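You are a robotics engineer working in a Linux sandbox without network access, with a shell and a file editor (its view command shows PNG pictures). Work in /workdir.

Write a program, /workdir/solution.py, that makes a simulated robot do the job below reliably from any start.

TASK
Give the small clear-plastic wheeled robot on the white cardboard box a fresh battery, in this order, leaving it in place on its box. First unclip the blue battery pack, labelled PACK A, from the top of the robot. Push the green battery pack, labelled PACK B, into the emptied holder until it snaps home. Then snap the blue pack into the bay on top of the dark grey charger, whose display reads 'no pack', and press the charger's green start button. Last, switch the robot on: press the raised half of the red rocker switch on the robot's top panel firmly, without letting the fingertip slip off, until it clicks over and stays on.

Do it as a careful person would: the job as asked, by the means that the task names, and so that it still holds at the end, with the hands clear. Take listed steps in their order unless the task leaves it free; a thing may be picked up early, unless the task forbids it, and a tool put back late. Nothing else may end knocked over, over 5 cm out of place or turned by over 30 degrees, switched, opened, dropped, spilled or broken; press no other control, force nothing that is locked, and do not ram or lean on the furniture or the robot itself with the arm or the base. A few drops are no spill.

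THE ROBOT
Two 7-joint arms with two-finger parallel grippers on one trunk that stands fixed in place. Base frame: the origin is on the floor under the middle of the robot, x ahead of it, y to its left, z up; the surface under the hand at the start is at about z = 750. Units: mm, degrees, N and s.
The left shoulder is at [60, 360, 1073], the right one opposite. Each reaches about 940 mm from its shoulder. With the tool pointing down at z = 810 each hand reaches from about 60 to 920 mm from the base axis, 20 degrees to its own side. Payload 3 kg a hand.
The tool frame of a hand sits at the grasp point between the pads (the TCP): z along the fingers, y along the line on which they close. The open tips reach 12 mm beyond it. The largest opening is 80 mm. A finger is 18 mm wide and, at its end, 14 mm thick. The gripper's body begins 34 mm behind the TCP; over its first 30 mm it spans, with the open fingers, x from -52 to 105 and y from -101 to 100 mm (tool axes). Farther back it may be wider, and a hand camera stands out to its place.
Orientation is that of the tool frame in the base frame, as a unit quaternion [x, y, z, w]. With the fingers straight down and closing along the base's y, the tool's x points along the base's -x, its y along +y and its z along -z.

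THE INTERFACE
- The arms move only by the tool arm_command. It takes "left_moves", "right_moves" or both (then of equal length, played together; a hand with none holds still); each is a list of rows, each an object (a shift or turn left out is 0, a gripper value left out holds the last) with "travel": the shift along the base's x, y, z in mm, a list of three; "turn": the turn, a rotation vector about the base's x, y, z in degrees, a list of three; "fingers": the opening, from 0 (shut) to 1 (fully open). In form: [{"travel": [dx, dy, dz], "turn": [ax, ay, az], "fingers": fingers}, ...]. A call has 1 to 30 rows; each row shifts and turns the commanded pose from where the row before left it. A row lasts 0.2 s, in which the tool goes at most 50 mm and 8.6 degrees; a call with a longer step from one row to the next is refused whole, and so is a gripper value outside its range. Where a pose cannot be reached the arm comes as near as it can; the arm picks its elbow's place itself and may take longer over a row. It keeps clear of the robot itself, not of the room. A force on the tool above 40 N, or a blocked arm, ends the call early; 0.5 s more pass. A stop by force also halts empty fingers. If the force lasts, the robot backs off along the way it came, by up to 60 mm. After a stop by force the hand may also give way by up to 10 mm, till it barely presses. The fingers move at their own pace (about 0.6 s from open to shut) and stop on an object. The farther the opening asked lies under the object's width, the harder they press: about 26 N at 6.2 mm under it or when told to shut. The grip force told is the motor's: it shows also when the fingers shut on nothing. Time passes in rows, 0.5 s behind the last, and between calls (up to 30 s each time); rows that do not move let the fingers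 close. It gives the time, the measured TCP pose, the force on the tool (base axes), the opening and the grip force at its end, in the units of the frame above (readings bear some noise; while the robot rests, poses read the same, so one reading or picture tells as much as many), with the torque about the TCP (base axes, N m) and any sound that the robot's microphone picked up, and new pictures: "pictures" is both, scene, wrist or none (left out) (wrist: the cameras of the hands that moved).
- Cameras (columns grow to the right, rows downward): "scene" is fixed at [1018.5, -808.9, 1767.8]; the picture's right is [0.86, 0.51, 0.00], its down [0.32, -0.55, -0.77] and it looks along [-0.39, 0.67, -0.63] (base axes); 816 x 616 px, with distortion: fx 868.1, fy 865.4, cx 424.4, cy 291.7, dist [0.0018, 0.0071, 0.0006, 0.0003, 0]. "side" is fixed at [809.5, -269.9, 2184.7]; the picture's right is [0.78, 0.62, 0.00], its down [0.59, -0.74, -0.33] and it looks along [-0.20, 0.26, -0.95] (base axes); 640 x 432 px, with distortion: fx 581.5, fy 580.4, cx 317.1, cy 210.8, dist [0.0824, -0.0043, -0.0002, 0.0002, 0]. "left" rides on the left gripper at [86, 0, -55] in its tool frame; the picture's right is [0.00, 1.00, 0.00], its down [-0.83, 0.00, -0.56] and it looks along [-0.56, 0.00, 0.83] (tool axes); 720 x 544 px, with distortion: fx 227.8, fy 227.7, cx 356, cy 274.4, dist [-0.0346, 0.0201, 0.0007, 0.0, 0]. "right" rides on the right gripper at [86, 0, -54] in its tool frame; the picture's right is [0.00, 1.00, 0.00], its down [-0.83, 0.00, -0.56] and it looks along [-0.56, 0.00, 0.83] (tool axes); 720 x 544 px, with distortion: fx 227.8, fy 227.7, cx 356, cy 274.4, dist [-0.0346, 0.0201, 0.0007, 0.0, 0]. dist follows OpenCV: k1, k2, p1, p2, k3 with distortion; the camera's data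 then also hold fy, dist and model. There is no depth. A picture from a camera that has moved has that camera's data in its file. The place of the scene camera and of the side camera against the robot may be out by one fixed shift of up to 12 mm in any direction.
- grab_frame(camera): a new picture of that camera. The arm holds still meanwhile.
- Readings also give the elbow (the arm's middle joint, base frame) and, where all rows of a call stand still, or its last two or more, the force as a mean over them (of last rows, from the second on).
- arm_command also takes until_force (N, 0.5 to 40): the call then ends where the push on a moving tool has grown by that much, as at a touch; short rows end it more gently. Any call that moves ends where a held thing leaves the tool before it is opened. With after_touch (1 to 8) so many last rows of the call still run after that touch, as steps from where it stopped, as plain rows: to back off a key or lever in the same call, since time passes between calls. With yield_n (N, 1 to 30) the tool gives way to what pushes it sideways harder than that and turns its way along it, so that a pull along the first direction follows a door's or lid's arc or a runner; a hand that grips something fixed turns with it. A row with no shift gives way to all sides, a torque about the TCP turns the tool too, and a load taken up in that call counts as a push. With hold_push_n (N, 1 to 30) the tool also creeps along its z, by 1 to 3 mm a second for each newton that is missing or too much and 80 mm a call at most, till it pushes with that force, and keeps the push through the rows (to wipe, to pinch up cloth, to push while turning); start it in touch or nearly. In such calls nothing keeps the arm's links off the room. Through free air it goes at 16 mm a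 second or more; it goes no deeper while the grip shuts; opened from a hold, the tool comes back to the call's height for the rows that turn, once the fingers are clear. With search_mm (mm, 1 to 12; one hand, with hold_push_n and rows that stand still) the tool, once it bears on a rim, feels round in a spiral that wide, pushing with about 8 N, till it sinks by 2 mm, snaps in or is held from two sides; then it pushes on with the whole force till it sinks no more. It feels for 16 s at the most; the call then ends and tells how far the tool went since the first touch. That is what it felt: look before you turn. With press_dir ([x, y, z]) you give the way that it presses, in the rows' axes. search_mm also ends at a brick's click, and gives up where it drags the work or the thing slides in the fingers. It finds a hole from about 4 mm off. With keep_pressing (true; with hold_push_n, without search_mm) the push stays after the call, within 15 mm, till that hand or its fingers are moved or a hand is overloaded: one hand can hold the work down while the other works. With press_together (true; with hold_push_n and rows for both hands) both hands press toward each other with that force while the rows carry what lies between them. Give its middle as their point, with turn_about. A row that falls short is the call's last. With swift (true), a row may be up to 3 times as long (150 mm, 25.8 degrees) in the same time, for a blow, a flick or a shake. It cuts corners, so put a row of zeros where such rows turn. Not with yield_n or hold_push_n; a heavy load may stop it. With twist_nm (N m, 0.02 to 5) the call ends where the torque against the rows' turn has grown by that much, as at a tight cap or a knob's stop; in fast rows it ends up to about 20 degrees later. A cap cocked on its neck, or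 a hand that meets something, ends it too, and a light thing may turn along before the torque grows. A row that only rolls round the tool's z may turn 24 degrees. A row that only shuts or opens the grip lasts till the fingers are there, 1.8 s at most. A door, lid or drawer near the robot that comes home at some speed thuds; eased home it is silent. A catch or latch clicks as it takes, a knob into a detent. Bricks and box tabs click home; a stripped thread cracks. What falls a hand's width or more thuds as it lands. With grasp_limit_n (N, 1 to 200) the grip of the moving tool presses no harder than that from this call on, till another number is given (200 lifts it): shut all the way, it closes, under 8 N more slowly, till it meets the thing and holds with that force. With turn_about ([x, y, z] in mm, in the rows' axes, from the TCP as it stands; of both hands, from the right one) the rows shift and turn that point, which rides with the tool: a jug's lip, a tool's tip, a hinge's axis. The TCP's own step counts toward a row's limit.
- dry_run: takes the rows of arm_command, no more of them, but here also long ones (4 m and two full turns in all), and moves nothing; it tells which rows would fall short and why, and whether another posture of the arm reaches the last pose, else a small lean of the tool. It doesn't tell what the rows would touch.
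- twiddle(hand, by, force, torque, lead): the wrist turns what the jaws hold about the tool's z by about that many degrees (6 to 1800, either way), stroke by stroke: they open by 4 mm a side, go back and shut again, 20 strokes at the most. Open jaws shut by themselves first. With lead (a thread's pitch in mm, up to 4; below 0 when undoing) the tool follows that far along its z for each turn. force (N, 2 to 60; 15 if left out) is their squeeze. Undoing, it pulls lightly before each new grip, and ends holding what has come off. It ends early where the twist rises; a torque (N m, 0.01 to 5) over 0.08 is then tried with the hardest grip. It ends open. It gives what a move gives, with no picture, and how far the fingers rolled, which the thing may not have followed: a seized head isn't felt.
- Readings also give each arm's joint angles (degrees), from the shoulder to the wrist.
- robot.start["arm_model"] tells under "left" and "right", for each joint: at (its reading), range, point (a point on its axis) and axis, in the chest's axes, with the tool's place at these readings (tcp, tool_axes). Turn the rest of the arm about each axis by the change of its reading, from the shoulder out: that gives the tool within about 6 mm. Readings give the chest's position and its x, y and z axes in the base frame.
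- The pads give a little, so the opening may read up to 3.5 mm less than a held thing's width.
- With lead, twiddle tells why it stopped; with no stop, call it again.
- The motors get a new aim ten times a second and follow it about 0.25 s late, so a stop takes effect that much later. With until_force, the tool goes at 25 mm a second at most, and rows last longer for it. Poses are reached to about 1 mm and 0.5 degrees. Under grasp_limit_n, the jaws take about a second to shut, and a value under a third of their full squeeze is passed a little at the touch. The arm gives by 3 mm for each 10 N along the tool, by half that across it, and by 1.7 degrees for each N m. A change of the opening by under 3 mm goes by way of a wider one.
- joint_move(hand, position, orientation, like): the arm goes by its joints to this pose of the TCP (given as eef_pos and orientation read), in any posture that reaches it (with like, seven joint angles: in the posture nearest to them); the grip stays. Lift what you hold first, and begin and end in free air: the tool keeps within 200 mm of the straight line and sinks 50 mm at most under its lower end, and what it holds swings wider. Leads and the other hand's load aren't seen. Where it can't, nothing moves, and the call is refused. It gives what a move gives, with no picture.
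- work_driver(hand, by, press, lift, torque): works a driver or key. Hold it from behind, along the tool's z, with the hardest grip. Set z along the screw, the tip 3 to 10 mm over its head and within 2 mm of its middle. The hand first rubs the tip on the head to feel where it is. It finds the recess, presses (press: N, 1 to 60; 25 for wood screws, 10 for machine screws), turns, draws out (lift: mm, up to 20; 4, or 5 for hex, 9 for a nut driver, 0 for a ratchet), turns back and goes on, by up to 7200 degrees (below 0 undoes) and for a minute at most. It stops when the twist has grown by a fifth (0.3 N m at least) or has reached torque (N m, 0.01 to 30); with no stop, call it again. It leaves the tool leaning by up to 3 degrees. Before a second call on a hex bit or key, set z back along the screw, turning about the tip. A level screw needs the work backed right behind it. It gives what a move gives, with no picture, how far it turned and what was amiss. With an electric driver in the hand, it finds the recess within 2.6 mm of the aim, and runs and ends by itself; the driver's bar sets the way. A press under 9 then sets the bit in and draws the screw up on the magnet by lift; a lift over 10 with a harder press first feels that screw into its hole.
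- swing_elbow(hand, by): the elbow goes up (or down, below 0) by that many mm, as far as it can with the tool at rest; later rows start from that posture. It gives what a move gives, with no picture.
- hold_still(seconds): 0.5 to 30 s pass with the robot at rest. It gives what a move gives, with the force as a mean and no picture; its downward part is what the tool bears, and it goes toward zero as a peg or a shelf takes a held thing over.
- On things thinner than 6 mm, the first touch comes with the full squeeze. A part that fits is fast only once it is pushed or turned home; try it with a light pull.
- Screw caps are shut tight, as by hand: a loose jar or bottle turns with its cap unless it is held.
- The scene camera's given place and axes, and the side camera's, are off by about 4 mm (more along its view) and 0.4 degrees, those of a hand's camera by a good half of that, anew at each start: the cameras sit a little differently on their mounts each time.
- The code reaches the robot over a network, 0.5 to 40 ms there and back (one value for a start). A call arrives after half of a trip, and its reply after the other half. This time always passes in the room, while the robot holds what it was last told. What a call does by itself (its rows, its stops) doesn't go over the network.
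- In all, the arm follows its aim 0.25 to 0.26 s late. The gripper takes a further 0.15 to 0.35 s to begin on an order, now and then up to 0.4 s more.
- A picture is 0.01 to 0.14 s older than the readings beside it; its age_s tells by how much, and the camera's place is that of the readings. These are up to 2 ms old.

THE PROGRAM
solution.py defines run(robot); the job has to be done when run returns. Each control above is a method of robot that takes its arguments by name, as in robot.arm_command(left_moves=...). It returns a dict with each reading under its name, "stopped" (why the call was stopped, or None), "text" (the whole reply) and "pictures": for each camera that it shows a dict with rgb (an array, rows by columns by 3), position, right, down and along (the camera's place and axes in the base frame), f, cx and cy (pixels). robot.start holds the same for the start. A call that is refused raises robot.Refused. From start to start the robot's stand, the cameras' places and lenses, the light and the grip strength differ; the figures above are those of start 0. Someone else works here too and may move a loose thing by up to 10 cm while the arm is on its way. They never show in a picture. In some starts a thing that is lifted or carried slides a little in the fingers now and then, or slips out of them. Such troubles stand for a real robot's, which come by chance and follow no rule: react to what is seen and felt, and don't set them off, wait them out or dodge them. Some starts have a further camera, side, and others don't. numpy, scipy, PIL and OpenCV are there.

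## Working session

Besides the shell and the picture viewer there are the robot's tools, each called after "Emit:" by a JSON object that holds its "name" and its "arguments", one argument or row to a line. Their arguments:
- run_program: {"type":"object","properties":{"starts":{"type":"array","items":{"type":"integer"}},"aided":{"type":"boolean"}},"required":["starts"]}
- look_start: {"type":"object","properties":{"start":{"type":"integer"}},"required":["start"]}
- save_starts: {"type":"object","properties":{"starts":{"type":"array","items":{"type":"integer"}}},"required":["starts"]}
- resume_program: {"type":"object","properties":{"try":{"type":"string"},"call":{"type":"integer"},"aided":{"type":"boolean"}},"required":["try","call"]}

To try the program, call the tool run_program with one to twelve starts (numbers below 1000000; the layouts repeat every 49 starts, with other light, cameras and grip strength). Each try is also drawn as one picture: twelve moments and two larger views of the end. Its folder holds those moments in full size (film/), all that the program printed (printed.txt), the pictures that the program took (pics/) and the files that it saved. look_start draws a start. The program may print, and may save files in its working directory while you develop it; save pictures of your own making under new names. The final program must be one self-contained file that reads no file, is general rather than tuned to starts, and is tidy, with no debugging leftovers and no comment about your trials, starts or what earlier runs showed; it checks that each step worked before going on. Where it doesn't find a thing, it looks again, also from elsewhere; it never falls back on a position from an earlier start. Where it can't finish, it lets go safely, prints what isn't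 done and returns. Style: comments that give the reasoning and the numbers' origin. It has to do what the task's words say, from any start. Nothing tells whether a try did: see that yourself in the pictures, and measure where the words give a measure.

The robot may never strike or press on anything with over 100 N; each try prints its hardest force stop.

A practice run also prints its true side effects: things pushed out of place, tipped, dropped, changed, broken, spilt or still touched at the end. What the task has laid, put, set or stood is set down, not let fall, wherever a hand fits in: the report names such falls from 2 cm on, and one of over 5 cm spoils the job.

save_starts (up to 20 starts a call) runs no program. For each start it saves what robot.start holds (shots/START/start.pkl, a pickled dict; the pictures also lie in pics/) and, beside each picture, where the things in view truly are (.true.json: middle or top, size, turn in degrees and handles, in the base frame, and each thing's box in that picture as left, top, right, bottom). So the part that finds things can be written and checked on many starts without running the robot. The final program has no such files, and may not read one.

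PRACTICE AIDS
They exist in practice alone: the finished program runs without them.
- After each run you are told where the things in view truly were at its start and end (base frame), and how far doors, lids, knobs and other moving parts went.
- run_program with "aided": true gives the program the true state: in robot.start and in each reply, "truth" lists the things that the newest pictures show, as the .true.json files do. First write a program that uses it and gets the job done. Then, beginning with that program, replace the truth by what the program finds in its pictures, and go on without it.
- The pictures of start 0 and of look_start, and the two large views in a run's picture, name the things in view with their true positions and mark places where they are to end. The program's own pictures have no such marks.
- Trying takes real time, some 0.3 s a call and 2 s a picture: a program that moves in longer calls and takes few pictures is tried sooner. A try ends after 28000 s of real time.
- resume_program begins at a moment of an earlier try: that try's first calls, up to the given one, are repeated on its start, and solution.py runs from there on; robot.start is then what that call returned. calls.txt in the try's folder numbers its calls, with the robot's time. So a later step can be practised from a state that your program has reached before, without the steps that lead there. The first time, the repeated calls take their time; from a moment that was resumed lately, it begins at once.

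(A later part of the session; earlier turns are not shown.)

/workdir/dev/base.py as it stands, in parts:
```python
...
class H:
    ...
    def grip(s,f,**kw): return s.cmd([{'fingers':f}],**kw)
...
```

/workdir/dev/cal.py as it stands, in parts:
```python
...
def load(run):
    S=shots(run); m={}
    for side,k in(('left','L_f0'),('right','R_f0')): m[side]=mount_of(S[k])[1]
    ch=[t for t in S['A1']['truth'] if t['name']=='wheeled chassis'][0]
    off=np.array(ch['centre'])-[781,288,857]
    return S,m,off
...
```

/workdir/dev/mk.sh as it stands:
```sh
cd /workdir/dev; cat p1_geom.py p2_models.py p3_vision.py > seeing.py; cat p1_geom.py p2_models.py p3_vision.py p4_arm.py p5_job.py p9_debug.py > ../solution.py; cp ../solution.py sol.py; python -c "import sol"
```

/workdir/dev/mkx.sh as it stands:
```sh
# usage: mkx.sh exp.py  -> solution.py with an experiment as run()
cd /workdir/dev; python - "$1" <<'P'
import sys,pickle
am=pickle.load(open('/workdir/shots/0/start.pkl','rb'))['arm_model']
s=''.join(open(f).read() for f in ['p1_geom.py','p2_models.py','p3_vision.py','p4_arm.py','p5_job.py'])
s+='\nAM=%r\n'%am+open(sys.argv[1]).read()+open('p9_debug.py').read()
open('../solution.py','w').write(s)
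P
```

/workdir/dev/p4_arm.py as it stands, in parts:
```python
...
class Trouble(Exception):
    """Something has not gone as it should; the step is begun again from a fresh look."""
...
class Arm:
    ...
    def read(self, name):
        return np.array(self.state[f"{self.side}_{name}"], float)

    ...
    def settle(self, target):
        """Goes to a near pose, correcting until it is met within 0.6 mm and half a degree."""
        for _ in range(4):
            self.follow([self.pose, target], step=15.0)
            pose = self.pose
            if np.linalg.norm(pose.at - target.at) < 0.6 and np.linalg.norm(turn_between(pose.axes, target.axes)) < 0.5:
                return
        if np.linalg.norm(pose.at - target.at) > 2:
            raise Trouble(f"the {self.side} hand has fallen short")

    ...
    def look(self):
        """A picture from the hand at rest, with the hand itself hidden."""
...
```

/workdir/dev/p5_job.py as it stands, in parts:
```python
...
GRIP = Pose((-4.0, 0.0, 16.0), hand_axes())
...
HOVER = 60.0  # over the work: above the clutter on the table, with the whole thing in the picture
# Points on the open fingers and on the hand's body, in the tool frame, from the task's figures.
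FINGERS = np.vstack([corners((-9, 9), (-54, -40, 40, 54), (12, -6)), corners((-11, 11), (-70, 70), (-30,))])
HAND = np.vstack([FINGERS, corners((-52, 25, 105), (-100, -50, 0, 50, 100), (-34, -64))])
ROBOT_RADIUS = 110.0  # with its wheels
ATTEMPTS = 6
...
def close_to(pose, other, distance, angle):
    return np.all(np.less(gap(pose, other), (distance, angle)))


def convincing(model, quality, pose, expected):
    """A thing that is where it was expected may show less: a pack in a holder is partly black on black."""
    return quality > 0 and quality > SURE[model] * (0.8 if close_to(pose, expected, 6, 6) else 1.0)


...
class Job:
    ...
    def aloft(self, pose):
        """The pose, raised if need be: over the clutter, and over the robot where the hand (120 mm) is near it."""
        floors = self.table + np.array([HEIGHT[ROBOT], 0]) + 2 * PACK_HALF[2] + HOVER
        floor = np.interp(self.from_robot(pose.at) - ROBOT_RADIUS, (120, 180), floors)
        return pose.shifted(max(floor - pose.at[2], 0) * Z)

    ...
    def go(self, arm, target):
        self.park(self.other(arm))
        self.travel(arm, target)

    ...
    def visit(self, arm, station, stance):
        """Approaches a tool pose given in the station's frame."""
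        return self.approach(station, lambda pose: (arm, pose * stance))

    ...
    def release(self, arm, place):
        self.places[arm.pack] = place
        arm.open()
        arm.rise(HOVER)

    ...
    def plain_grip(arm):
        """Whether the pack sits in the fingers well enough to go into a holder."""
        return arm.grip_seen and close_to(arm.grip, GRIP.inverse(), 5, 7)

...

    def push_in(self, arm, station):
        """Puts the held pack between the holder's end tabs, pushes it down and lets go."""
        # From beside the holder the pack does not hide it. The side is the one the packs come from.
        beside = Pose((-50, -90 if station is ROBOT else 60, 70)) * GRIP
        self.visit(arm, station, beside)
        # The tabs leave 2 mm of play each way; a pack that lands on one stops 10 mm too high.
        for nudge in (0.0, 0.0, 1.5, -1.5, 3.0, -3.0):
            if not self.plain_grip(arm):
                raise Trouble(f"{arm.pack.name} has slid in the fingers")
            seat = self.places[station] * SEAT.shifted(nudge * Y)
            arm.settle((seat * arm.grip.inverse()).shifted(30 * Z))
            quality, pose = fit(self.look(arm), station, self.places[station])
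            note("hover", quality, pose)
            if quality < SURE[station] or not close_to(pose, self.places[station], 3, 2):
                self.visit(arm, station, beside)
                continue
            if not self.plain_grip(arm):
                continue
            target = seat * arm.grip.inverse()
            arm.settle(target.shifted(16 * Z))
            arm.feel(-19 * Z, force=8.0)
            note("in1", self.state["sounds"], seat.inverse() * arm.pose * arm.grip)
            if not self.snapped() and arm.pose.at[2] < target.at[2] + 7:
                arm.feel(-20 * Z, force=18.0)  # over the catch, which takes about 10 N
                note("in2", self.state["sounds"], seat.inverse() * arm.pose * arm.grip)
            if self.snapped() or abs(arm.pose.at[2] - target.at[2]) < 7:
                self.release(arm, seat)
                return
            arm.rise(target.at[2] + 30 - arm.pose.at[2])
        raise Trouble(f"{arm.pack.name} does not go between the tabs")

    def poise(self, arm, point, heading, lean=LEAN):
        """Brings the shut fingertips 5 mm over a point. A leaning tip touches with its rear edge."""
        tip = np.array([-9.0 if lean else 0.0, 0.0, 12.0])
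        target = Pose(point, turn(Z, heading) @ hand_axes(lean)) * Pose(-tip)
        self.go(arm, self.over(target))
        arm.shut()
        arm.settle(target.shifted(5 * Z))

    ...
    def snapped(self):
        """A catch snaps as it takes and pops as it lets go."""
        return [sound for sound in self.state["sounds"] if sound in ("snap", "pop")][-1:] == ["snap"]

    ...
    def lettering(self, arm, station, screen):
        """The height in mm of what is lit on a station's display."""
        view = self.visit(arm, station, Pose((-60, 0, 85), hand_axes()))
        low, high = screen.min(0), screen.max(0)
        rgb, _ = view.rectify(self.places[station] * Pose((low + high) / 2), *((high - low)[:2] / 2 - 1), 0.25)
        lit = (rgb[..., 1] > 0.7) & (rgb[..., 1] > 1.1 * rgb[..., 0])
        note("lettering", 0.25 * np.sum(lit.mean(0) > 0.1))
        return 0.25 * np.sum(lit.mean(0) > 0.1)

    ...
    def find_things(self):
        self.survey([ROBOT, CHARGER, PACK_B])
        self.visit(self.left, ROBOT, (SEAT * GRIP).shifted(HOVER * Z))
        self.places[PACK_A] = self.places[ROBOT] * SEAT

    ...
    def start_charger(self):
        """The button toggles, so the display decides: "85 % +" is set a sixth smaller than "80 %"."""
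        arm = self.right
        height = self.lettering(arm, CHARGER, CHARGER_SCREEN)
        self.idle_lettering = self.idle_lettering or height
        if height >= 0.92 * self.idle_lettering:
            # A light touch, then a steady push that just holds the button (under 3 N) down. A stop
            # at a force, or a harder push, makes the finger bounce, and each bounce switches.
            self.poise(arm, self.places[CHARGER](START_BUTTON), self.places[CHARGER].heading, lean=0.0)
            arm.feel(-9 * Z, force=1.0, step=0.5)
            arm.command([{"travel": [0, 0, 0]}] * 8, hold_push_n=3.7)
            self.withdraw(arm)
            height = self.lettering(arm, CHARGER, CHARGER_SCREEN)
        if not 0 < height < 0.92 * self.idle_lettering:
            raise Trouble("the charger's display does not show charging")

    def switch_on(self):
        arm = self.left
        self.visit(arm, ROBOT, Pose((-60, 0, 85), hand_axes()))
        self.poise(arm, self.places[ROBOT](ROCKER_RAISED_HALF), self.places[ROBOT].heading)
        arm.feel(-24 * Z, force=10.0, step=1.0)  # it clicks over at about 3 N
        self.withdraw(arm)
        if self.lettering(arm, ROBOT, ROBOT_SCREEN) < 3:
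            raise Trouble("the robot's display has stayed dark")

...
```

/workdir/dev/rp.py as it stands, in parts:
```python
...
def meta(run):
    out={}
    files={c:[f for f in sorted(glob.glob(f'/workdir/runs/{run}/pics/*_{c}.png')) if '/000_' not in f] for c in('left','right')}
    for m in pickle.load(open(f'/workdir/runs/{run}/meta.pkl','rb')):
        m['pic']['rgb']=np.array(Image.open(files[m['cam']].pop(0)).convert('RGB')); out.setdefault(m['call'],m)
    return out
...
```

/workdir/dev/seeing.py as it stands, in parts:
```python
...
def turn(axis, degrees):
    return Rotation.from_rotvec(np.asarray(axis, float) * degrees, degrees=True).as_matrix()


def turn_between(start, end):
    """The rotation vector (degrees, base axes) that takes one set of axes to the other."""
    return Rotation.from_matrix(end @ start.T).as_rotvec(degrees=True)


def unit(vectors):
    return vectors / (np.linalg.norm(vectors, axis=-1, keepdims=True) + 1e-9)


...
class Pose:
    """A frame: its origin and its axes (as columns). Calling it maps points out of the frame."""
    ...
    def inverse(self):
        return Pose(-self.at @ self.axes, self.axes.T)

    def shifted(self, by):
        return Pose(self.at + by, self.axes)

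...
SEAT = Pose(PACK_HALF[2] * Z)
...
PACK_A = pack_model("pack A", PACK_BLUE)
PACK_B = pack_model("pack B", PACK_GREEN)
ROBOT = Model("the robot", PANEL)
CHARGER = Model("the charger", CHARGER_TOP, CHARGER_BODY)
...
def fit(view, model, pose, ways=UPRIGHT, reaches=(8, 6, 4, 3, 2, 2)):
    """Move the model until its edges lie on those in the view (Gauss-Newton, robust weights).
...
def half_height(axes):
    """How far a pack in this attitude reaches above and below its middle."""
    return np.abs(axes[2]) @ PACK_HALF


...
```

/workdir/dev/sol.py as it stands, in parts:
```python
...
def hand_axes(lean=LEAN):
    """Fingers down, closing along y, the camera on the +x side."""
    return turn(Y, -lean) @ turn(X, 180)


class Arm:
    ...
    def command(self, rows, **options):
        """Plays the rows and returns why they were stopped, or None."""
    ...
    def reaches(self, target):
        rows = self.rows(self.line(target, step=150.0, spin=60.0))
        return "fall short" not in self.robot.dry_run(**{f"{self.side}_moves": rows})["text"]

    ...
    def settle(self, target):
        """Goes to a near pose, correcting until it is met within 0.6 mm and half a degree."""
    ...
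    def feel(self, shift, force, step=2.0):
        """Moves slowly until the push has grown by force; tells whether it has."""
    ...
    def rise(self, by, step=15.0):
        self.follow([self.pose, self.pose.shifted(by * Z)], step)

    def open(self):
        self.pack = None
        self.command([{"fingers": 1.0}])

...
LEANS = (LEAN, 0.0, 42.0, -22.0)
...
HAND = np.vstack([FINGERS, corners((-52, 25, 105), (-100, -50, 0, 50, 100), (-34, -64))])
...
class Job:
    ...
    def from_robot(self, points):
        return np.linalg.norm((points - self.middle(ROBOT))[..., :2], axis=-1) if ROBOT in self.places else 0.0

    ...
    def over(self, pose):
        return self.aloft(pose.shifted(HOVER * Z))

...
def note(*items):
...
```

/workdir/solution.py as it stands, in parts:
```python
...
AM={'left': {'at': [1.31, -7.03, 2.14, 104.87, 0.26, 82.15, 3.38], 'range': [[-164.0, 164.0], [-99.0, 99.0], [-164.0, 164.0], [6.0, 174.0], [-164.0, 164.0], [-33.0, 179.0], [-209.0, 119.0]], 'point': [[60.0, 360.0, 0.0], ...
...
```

```bash
cd /workdir/dev; cat > t16.py <<'E'
import pickle,sys,re,glob
for m in pickle.load(open('/workdir/runs/020_start3/meta.pkl','rb')):
    if m['call']<150: print(m['call'],[round(x,1) for x in m['pos']],[(t['name'][:5],t['centre'],t['yaw'],t['tilt']) for t in m['truth'] if t['name'] in('wheeled chassis','spare battery pack') and t['centre'][0]>700])
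import numpy as np
num=lambda l:np.array([float(x) for x in re.findall(r'-?\d+\.\d+',l)])
for f in sorted(glob.glob('/workdir/runs/019*/log.txt')):
    L=[l for l in open(f) if not l.startswith('  ')]
    i=[k for k,l in enumerate(L) if l.startswith('hover')][0]
    ap=num([l for l in L[:i] if l.startswith('approach the robot')][-1]); a0=num([l for l in L[:i] if l.startswith('approach the robot')][0]); hv=num(L[i]); 
    print(f[-11:-8],'first',a0[1:4],'beside-first',(ap-a0)[[1,2,3,6]].round(1),'hover-first',(hv-a0)[[1,2,3,6]].round(1),'in1',num(L[i+1])[:3],'in2',num(L[i+2])[:3],'seated',num([l for l in L if l.startswith('seated')][0])[:2])
E
python t16.py; sed -n '/^hover 0.81/,/Trouble/p' ../runs/020_start3/log.txt | grep -v true; sed -n 48,66p ../runs/020_start3/calls.txt | tr '\n' ';'
```

```text
3 [600.1, 200.5, 1169.5] [('wheel', [831.0, 338.0, 857.0], -90.0, 0)]
5 [872.2, 329.0, 1002.7] [('wheel', [831.0, 338.0, 857.0], -90.0, 0)]
7 [872.2, 329.0, 1002.8] [('wheel', [831.0, 338.0, 857.0], -90.0, 0)]
18 [870.3, 330.6, 1007.6] [('wheel', [831.0, 338.0, 857.0], -90.0, 0)]
24 [783.7, 33.3, 840.2] [('wheel', [831.0, 338.0, 857.0], -90.0, 0)]
32 [567.2, -20.0, 839.6] [('wheel', [831.0, 338.0, 857.0], -90.0, 0)]
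46 [570.0, -14.9, 839.7] [('wheel', [831.0, 338.0, 857.0], -90.0, 0)]
48 [820.4, 239.7, 1002.9] [('wheel', [831.0, 338.0, 857.0], -90.0, 0), ('spare', [826.0, 240.0, 988.0], -90.0, 1)]
53 [868.7, 330.5, 975.4] [('wheel', [831.0, 338.0, 857.0], -90.0, 0), ('spare', [874.0, 330.0, 960.0], -90.0, 1)]
63 [869.3, 332.4, 1004.0] [('wheel', [831.0, 338.0, 857.0], -90.0, 0), ('spare', [876.0, 333.0, 929.0], -90.0, 0)]
73 [870.3, 330.2, 1004.8] [('wheel', [832.0, 338.0, 857.0], -90.0, 0), ('spare', [876.0, 333.0, 929.0], -90.0, 0)]
86 [872.5, 333.8, 1007.9] [('wheel', [835.0, 338.0, 857.0], -90.0, 0), ('spare', [876.0, 334.0, 992.0], -90.0, 0)]
93 [847.8, 288.1, 1065.8] [('wheel', [835.0, 338.0, 857.0], -90.0, 0), ('spare', [840.0, 312.0, 933.0], -77.0, 0)]
96 [836.2, 310.8, 1006.9] [('wheel', [835.0, 338.0, 857.0], -90.0, 0), ('spare', [840.0, 312.0, 933.0], -77.0, 0)]
110 [835.0, 312.3, 1006.8] [('wheel', [835.0, 338.0, 857.0], -90.0, 0), ('spare', [839.0, 313.0, 993.0], -77.0, 0)]
112 [817.0, 241.0, 1004.0] [('wheel', [835.0, 338.0, 857.0], -90.0, 0), ('spare', [821.0, 241.0, 990.0], -90.0, 0)]
117 [874.2, 331.6, 972.7] [('wheel', [835.0, 338.0, 857.0], -90.0, 0), ('spare', [879.0, 332.0, 959.0], -90.0, 1)]
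128 [874.6, 331.8, 973.9] [('wheel', [835.0, 338.0, 857.0], -90.0, 0), ('spare', [879.0, 332.0, 960.0], -90.0, 0)]
139 [874.1, 332.7, 973.6] [('wheel', [836.0, 337.0, 857.0], -90.0, 0), ('spare', [878.0, 333.0, 960.0], -90.0, 0)]
148 [874.1, 331.6, 1001.4] [('wheel', [836.0, 338.0, 857.0], -90.0, 0), ('spare', [879.0, 333.0, 930.0], -90.0, 0)]
113 first [823.9 282.1 917. ] beside-first [ 0.  -0.2  0.8 -0.1] hover-first [-0.3  0.5 -0.1  0.2] in1 [0.5 0.3 2.5] in2 [ 1.   0.3 -1.8] seated [1.  0.3]
114 first [924.4 232.2 916.8] beside-first [ 0.4 -0.6  1.7 -0.1] hover-first [-0.5  0.5 -0.1  0.3] in1 [0.3 0.2 2.9] in2 [ 1.  -0.3 -2.2] seated [1.  0.1]
115 first [924.  282.3 917.3] beside-first [ 0.3 -0.8  1.1 -0.3] hover-first [ 0.  -0.4 -0.2  0. ] in1 [-0.3  0.3  2.2] in2 [ 1.   0.3 -2.5] seated [1.  0.2]
116 first [873.7 332.3 916.7] beside-first [0.1 2.2 1.  0.4] hover-first [-0.1  2.7  0.3  0.5] in1 [1.3 0.3 2.9] in2 [ 2.1 -0.  -1.6] seated [ 2.  -0.1]
117 first [874.2 282.2 917.2] beside-first [ 0.  -0.7  0.4 -0.1] hover-first [-0.4 -0.6 -0.1 -0.5] in1 [-0.1 -0.3  2.7] in2 [ 0.2 -0.9 -1.4] seated [ 0.4 -0.8]
118 first [823.9 282.1 917.1] beside-first [ 0.3 -0.5  0.4 -0.1] hover-first [-0.1  0.1  0.1  0.2] in1 [ 1.1 -0.6  3.2] in2 [ 1.  -0.9 -1.4] seated [ 1.  -0.8]
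119 first [924.1 232.2 917.4] beside-first [ 0.3 -1.1  1.2 -0.2] hover-first [ 0.1  0.4 -0.3  0.1] in1 [-0.1  0.6  2.2] in2 [ 0.8  0.3 -2.4] seated [0.2 0.8]
120 first [924.  281.8 916.9] beside-first [ 0.5 -1.3  0.4 -0.4] hover-first [ 0.  -0.2  0.2  0.1] in1 [0.5 0.7 3.5] in2 [ 0.7  0.5 -1.1] seated [1.1 0.4]
121 first [874.7 332.  917.1] beside-first [ 0.1 -1.1  0.8 -0.2] hover-first [-0.4 -0.1 -0.4  0. ] in1 [ 0.7 -0.7  2.7] in2 [ 0.8 -0.6 -1.6] seated [ 0.6 -0.4]
122 first [874.8 282.2 916.8] beside-first [-0.6  0.3  1.  -0.2] hover-first [-1.1  1.  -0.3  0.3] in1 [-0.2 -0.3  2.8] in2 [ 0.5 -0.6 -1.5] seated [ 0.6 -0.7]
123 first [824.6 282.3 916.7] beside-first [ 0.2 -0.2  1.4 -0.1] hover-first [-0.4  0.6 -0.4  0.2] in1 [0.4 0.2 2.7] in2 [ 1.1 -0.2 -1.6] seated [ 1.1 -0.1]
124 first [924.4 231.8 917.1] beside-first [ 0.9 -0.1  0.6  0. ] hover-first [ 0.3  0.5 -0.2  0.4] in1 [0.6 0.3 3.4] in2 [ 1.4 -0.1 -1.5] seated [ 1.5 -0. ]
hover 0.81 [873.4, 331.9, 917.0] r[0.0, 0.0, -0.4]
in1 [] [0.5, 2.4, -0.3] r[-0.3, -0.0, -0.0]
in2 [] [1.5, 1.9, -0.9] r[-0.2, -0.8, -0.0]
  #63 t97.2 ['pic']
seated [] [0.9, 2.1, -1.5] r[0.0, 0.0, -0.2] 0.86
Trouble: pack B has not snapped home in the robot.
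48 78.4 s arm_command;49 82.3 s arm_command;50 83.0 s arm_command;51 83.8 s arm_command;52 84.6 s arm_command;53 85.3 s arm_command;54 86.1 s arm_command;55 86.8 s arm_command;56 87.5 s arm_command;57 88.2 s arm_command;58 90.8 s arm_command;59 91.5 s arm_command;60 93.9 s arm_command;61 95.0 s arm_command;62 96.5 s arm_command;63 97.2 s arm_command;64 98.3 s arm_command;65 99.6 s arm_command;66 101.0 s arm_command;
```

```bash
cd /workdir; grep -n "pic" runs/020_start4/log.txt | tail -8 | tr '\n' ' '; cat > dev/x1.py <<'E'
def run(robot):
    robot.start.setdefault("arm_model", AM)
    job = Job(robot)
    job.places = {ROBOT: Pose((874, 283, 917)), CHARGER: Pose((636, -200, 787)), PACK_A: Pose((790, -10, 763)), PACK_B: Pose((907.8, 151.1, 786.2), turn(np.array([89.2, 13.9, 13.9]), 1))}
    pose = job.places[PACK_B]
    level_axes = np.argsort(np.abs(pose.axes[2]))[:2]
    for hand, axis, sign in itertools.product(job.arms, level_axes, (1, -1)):
        out = []
        for lean in LEANS:
            across = sign * pose.axes[:, axis]
            up = unit(Z - across[2] * across)
            frame = Pose(pose.at, np.c_[np.cross(across, up), across, up])
            tool = frame * Pose((0, 0, half_height(frame.axes.T @ pose.axes) - 3), hand_axes(lean))
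            h = tool(HAND); d = job.from_robot(h)[h[:, 2] < 917].min()
            out.append(f"{lean}:{int(hand.reaches(tool))}{int(hand.reaches(job.over(tool)))} d{d:.0f}")
        print(hand.side, axis, round(frame.heading), out)
    print(robot.dry_run(left_moves=[{"travel": [0, 0, -200], "turn": [0, 0, 100]}])["text"][:600])
E
sh dev/mkx.sh x1.py
```

```text
28:  #48 t72.1 ['pic'] 35:  #55 t81.9 ['pic'] 38:  #57 t90.3 ['pic'] 40:  #60 t104.5 ['pic'] 44:  #64 t106.5 ['pic'] 48:  #68 t108.5 ['pic'] 52:  #72 t110.5 ['pic'] 56:  #76 t112.6 ['pic'] 
```

Emit:
{"name": "resume_program", "arguments": {
  "try": "020_start4",
  "call": 56
}}

```text
start 4: the program ran to its end; ended at 90 s after 65 calls; force stops 0; side effects: pack b tipped; picture: runs/021_start4/film.png
truly, at the start (base frame, mm): wheeled chassis middle [831.0, 288.0, 857.0], turned -90.0 degrees; pack charger middle [613.0, -200.0, 774.0], turned -90.0 degrees; charger start button middle [583.0, -239.0, 785.0], slid to -0.0 (shut 0.0, open 2.0); chassis power switch middle [808.0, 316.0, 924.0], turned to -12.0 degrees (shut -12.0, open 12.0); speed dial middle [807.0, 250.0, 928.0], turned to 0.0 degrees (shut 0.0, open 270.0); orange ball middle [575.0, 280.0, 785.0], turned -90.0 degrees; roller button middle [804.0, 296.0, 922.0], slid to -0.0 (shut 0.0, open 2.0)
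truly, at the end (base frame, mm): wheeled chassis middle [831.0, 289.0, 857.0], turned -90.0 degrees; pack charger middle [613.0, -200.0, 774.0], turned -90.0 degrees; charger start button middle [583.0, -239.0, 785.0], slid to -0.0 (shut 0.0, open 2.0); chassis power switch middle [808.0, 317.0, 924.0], turned to -12.0 degrees (shut -12.0, open 12.0); speed dial middle [807.0, 251.0, 928.0], turned to 0.0 degrees (shut 0.0, open 270.0); roller button middle [804.0, 297.0, 922.0], slid to -0.0 (shut 0.0, open 2.0); zero button middle [836.0, 313.0, 922.0], slid to -0.0 (shut 0.0, open 2.0); board on its block middle [560.0, -390.0, 757.0], turned -90.0 degrees; dribbler roller middle [760.0, 280.0, 828.0], turned to -0.0 degrees (shut 0.0, open 360.0); soldering iron middle [652.0, -530.0, 791.0], turned 0.0 degrees; wooden gear middle [757.0, 332.0, 837.0], turned to 0.0 degrees (shut 0.0, open 360.0); orange ball middle [575.0, 280.0, 785.0], turned -90.0 degrees; motor lead middle [541.0, -293.0, 751.0], turned -65.0 degrees; wheel brush middle [570.0, 175.0, 767.0], turned -10.0 degrees; pack charger plug middle [740.0, -360.0, 835.0], turned -90.0 degrees; second spoked wheel middle [788.0, 195.0, 806.0], turned to 1.1 degrees (shut 0.0, open 360.0)
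truly, parts that move: charger start button slides from 0 (shut) to 2 (open) mm: -0 at the start, -0 to -0 on the way, -0 at the end; chassis power switch turns from -12 (shut) to 12 (open) degrees: -12 at the start, -12 to -12 on the way, -12 at the end; speed dial turns from 0 (shut) to 270 (open) degrees: 0 at the start, 0 to 0 on the way, 0 at the end; roller button slides from 0 (shut) to 2 (open) mm: -0 at the start, -0 to -0 on the way, -0 at the end; soldering switch turns from -12 (shut) to 12 (open) degrees: -12 at the start, -12 to -12 on the way, -12 at the end; zero button slides from 0 (shut) to 2 (open) mm: -0 at the start, -0 to -0 on the way, -0 at the end; dribbler roller turns from 0 (shut) to 360 (open) degrees: -0 at the start, -0 to -0 on the way, -0 at the end; wooden gear turns from 0 (shut) to 360 (open) degrees: 0 at the start, 0 to 0 on the way, 0 at the end
left 0 -72 ['26.0:00 d76', '0.0:00 d98', '42.0:00 d70', '-22.0:00 d115']
left 0 108 ['26.0:00 d72', '0.0:00 d47', '42.0:00 d95', '-22.0:00 d32']
left 2 -162 ['26.0:00 d55', '0.0:00 d50', '42.0:00 d54', '-22.0:00 d49']
left 2 18 ['26.0:01 d56', '0.0:00 d53', '42.0:11 d50', '-22.0:00 d49']
right 0 -72 ['26.0:00 d76', '0.0:00 d98', '42.0:00 d70', '-22.0:00 d115']
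right 0 108 ['26.0:00 d72', '0.0:00 d47', '42.0:00 d95', '-22.0:00 d32']
right 2 -162 ['26.0:00 d55', '0.0:00 d50', '42.0:00 d54', '-22.0:00 d49']
right 2 18 ['26.0:00 d56', '0.0:00 d53', '42.0:00 d50', '-22.0:00 d49']
every row is in reach
```

View /workdir/runs/020_start4/film/09_97s.png

```text
The path /workdir/runs/020_start4/film/09_97s.png does not exist. Please provide a valid path.
```

```bash
cd /workdir; ls runs/020_start4/film; python -c "
import cv2,glob,numpy as np
f=sorted(glob.glob('runs/020_start4/film/*.png')); a=cv2.imread(f[9]); b=cv2.imread(f[6]); print(a.shape)
cv2.imwrite('/tmp/v/a.png',np.hstack([cv2.resize(i[100:460,420:816],None,fx=1.5,fy=1.5) for i in (b,a)]))"
```

```text
00_0s.png
01_12s.png
02_23s.png
03_34s.png
04_46s.png
05_57s.png
06_62s.png
07_76s.png
08_90s.png
09_106s.png
10_113s.png
11_119s.png
(400, 640, 3)
```

View /tmp/v/a.png

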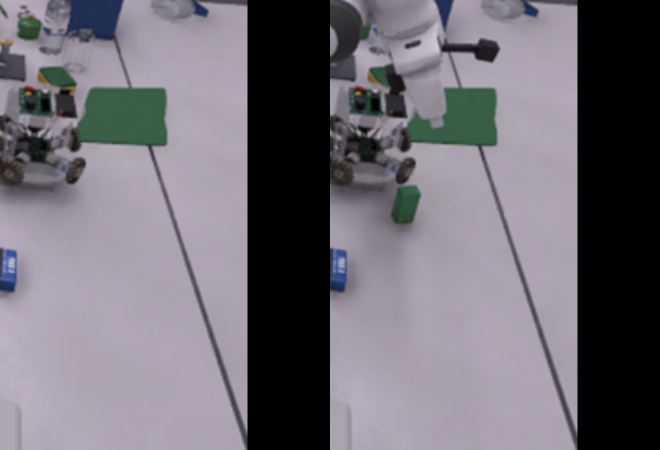

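```bash
cd /workdir; cat > dev/x1.py <<'E'
def run(robot):
    robot.start.setdefault("arm_model", AM)
    job = Job(robot); a = job.right
    button = np.array([633.0, -239.0, 791.0])
    def T(z): return {"travel": [0, 0, z]}
    rng = np.random.default_rng(1)
    for force in (1.6, 2.0, 2.4, 2.8, 3.7):
        out = []
        for h in np.linspace(4, 6, 20):
            touch = Pose(button + 12 * Z + rng.normal(0, .6, 3) * [1, 1, 0], hand_axes(0))
            a.settle(touch.shifted(h * Z)); job.state["sounds"] = []
            a.feel(-9 * Z, 1.0, step=0.5); z0 = a.pose.at[2] - touch.at[2]
            s = a.command([T(0)] * 8, hold_push_n=force); z = a.pose.at[2] - touch.at[2]
            a.rise(12)
            out.append((len(job.state['sounds']), z0, z))
        o = np.array(out)
        print(force, "".join(str(int(n)) for n in o[:, 0]), "touch", np.percentile(o[:, 1], [0, 50, 100]).round(1), "end", np.percentile(o[:, 2], [0, 50, 100]).round(1), o[o[:, 0] != 1][:4, 1:].round(1).tolist())
E
sh dev/mkx.sh x1.py
```

```text
(no output)
```

Emit:
{"name": "resume_program", "arguments": {
  "try": "016_start110",
  "call": 99
}}

```text
start 110: the program ran to its end; ended at 907 s after 545 calls; force stops 0; side effects: none; picture: runs/022_start110/film.png
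truly, at the start (base frame, mm): wheeled chassis middle [881.0, 288.0, 857.0], turned -90.0 degrees; pack charger middle [663.0, -200.0, 774.0], turned -90.0 degrees; charger start button middle [633.0, -239.0, 785.0], slid to -0.0 (shut 0.0, open 2.0); chassis power switch middle [858.0, 316.0, 924.0], turned to -12.0 degrees (shut -12.0, open 12.0); orange ball middle [625.0, 280.0, 785.0], turned -90.0 degrees; roller button middle [854.0, 296.0, 922.0], slid to -0.0 (shut 0.0, open 2.0)
truly, at the end (base frame, mm): wheeled chassis middle [882.0, 287.0, 857.0], turned -90.0 degrees; pack charger middle [663.0, -199.0, 774.0], turned -90.0 degrees; charger start button middle [633.0, -238.0, 785.0], slid to -0.0 (shut 0.0, open 2.0); chassis power switch middle [859.0, 316.0, 924.0], turned to -12.0 degrees (shut -12.0, open 12.0); battery pack middle [687.0, -199.0, 800.0], turned -90.0 degrees; motor lead middle [591.0, -293.0, 751.0], turned -65.0 degrees; board on its block middle [610.0, -390.0, 757.0], turned -90.0 degrees; wood offcut middle [731.0, -103.0, 751.0], turned -90.0 degrees; pack charger plug middle [790.0, -360.0, 835.0], turned -90.0 degrees; pack charger cord middle [728.0, -405.0, 756.0]; hex key middle [730.0, -20.0, 752.0], turned -85.0 degrees; soldering iron middle [702.0, -530.0, 791.0], turned 0.0 degrees; iron rest middle [732.0, -530.0, 776.0], turned -90.0 degrees; wood offcut middle [753.0, 60.0, 751.0], turned -50.0 degrees; red spare wheel middle [640.0, 90.0, 758.0], turned -90.0 degrees; iron cord middle [657.0, -607.0, 756.0]
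truly, parts that move: charger start button slides from 0 (shut) to 2 (open) mm: -0 at the start, -0 to 2 on the way, -0 at the end; chassis power switch turns from -12 (shut) to 12 (open) degrees: -12 at the start, -12 to -12 on the way, -12 at the end; roller button slides from 0 (shut) to 2 (open) mm: -0 at the start, -0 to -0 on the way, -0 at the end
1.6 10110111011101011111 touch [0.1 0.4 0.7] end [-1.1 -0.7 -0.4] [[0.4, -0.5], [0.3, -0.4], [0.6, -0.6], [0.6, -0.7]]
2.0 11111111111111111111 touch [0.1 0.5 0.7] end [-1.5 -1.1 -0.7] []
2.4 11111111111111111111 touch [0.1 0.4 0.7] end [-1.7 -1.5 -1.3] []
2.8 11111111111111111111 touch [0.1 0.4 0.7] end [-1.8 -1.5 -1.3] []
3.7 21111111111111111111 touch [-0.2  0.4  0.7] end [-1.8 -1.5 -1.3] [[0.1, -1.5]]
```

```bash
cd /workdir/dev; python - <<'E'
s=open('p5_job.py').read()
a=s.index('    def push_in(self'); b=s.index('    def poise(self')
s=s[:a]+'''    def push_in(self, arm, station):
        """Puts the held pack between the holder's end tabs, pushes it down and lets go."""
        # The tabs leave little play; a pack that lands on one stops 10 mm too high.
        for nudge in (0.0, 0.0, 1.5, -1.5, 3.0, -3.0):
            self.visit(arm, station, OVER_SEAT)
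            first = self.places[station]
            if not self.plain_grip(arm):
                raise Trouble(f"{arm.pack.name} has slid in the fingers")
            arm.settle((first * SEAT * arm.grip.inverse()).shifted(30 * Z))
            quality, second = fit(self.look(arm), station, first)
            note("hover", quality, second)
            if not (convincing(station, quality, second, first) and close_to(second, first, 4, 2) and self.plain_grip(arm)):
                continue
            self.places[station] = Pose((first.at + second.at) / 2, turn(turn_between(first.axes, second.axes), 0.5) @ first.axes)
            seat = self.places[station] * SEAT
            # Under the push, the leaning hand gives outward by about a millimetre.
            target = seat.shifted((-0.6, nudge, 0)) * arm.grip.inverse()
            arm.settle(target.shifted(15 * Z))
            arm.feel(-18 * Z, force=8.0)
            note("in1", self.state["sounds"], seat.inverse() * arm.pose * arm.grip)
            if not self.snapped() and arm.pose.at[2] < target.at[2] + 7:
                arm.feel(-20 * Z, force=18.0)  # over the catch, which takes about 10 N
                note("in2", self.state["sounds"], seat.inverse() * arm.pose * arm.grip)
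            if self.snapped() or abs(arm.pose.at[2] - target.at[2]) < 7:
                self.release(arm, seat)
                return
            arm.rise(target.at[2] + 30 - arm.pose.at[2])
        raise Trouble(f"{arm.pack.name} does not go between the tabs")

'''+s[b:]
s=s.replace('''# Points on the open fingers''','''OVER_SEAT = (SEAT * GRIP).shifted(HOVER * Z)
OVER_CONTROLS = Pose((-60, 0, 85), hand_axes())  # the camera looks straight down on the display
# Points on the open fingers''')
s=s.replace("self.visit(self.left, ROBOT, (SEAT * GRIP).shifted(HOVER * Z))","self.visit(self.left, ROBOT, OVER_SEAT)").replace("station, Pose((-60, 0, 85), hand_axes()))","station, OVER_CONTROLS)").replace("ROBOT, Pose((-60, 0, 85), hand_axes()))","ROBOT, OVER_CONTROLS)")
s=s.replace("ROBOT_RADIUS = 110.0  # with its wheels","ROBOT_RADIUS = 100.0  # with its wheels").replace("- ROBOT_RADIUS, (120, 180), floors)","- ROBOT_RADIUS, (130, 190), floors)").replace("where the hand (120 mm) is near it","where the hand (130 mm) is near it")
s=s.replace('''            # A light touch, then a steady push that just holds the button (under 3 N) down. A stop
            # at a force, or a harder push, makes the finger bounce, and each bounce switches.
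''','''            # A light touch, then a steady push that just takes the button down; it clicks at 1.5 N.
            # A stop at a force, or a hard push, makes the finger bounce, and each bounce switches.
''').replace("hold_push_n=3.7","hold_push_n=2.3")
open('p5_job.py','w').write(s)
s=open('p4_arm.py').read()
s=s.replace("met within 0.6 mm and half a degree","met within 0.4 mm and half a degree").replace("target.at) < 0.6 and","target.at) < 0.4 and")
open('p4_arm.py','w').write(s)
E
sh mk.sh
```

```text
(no output)
```

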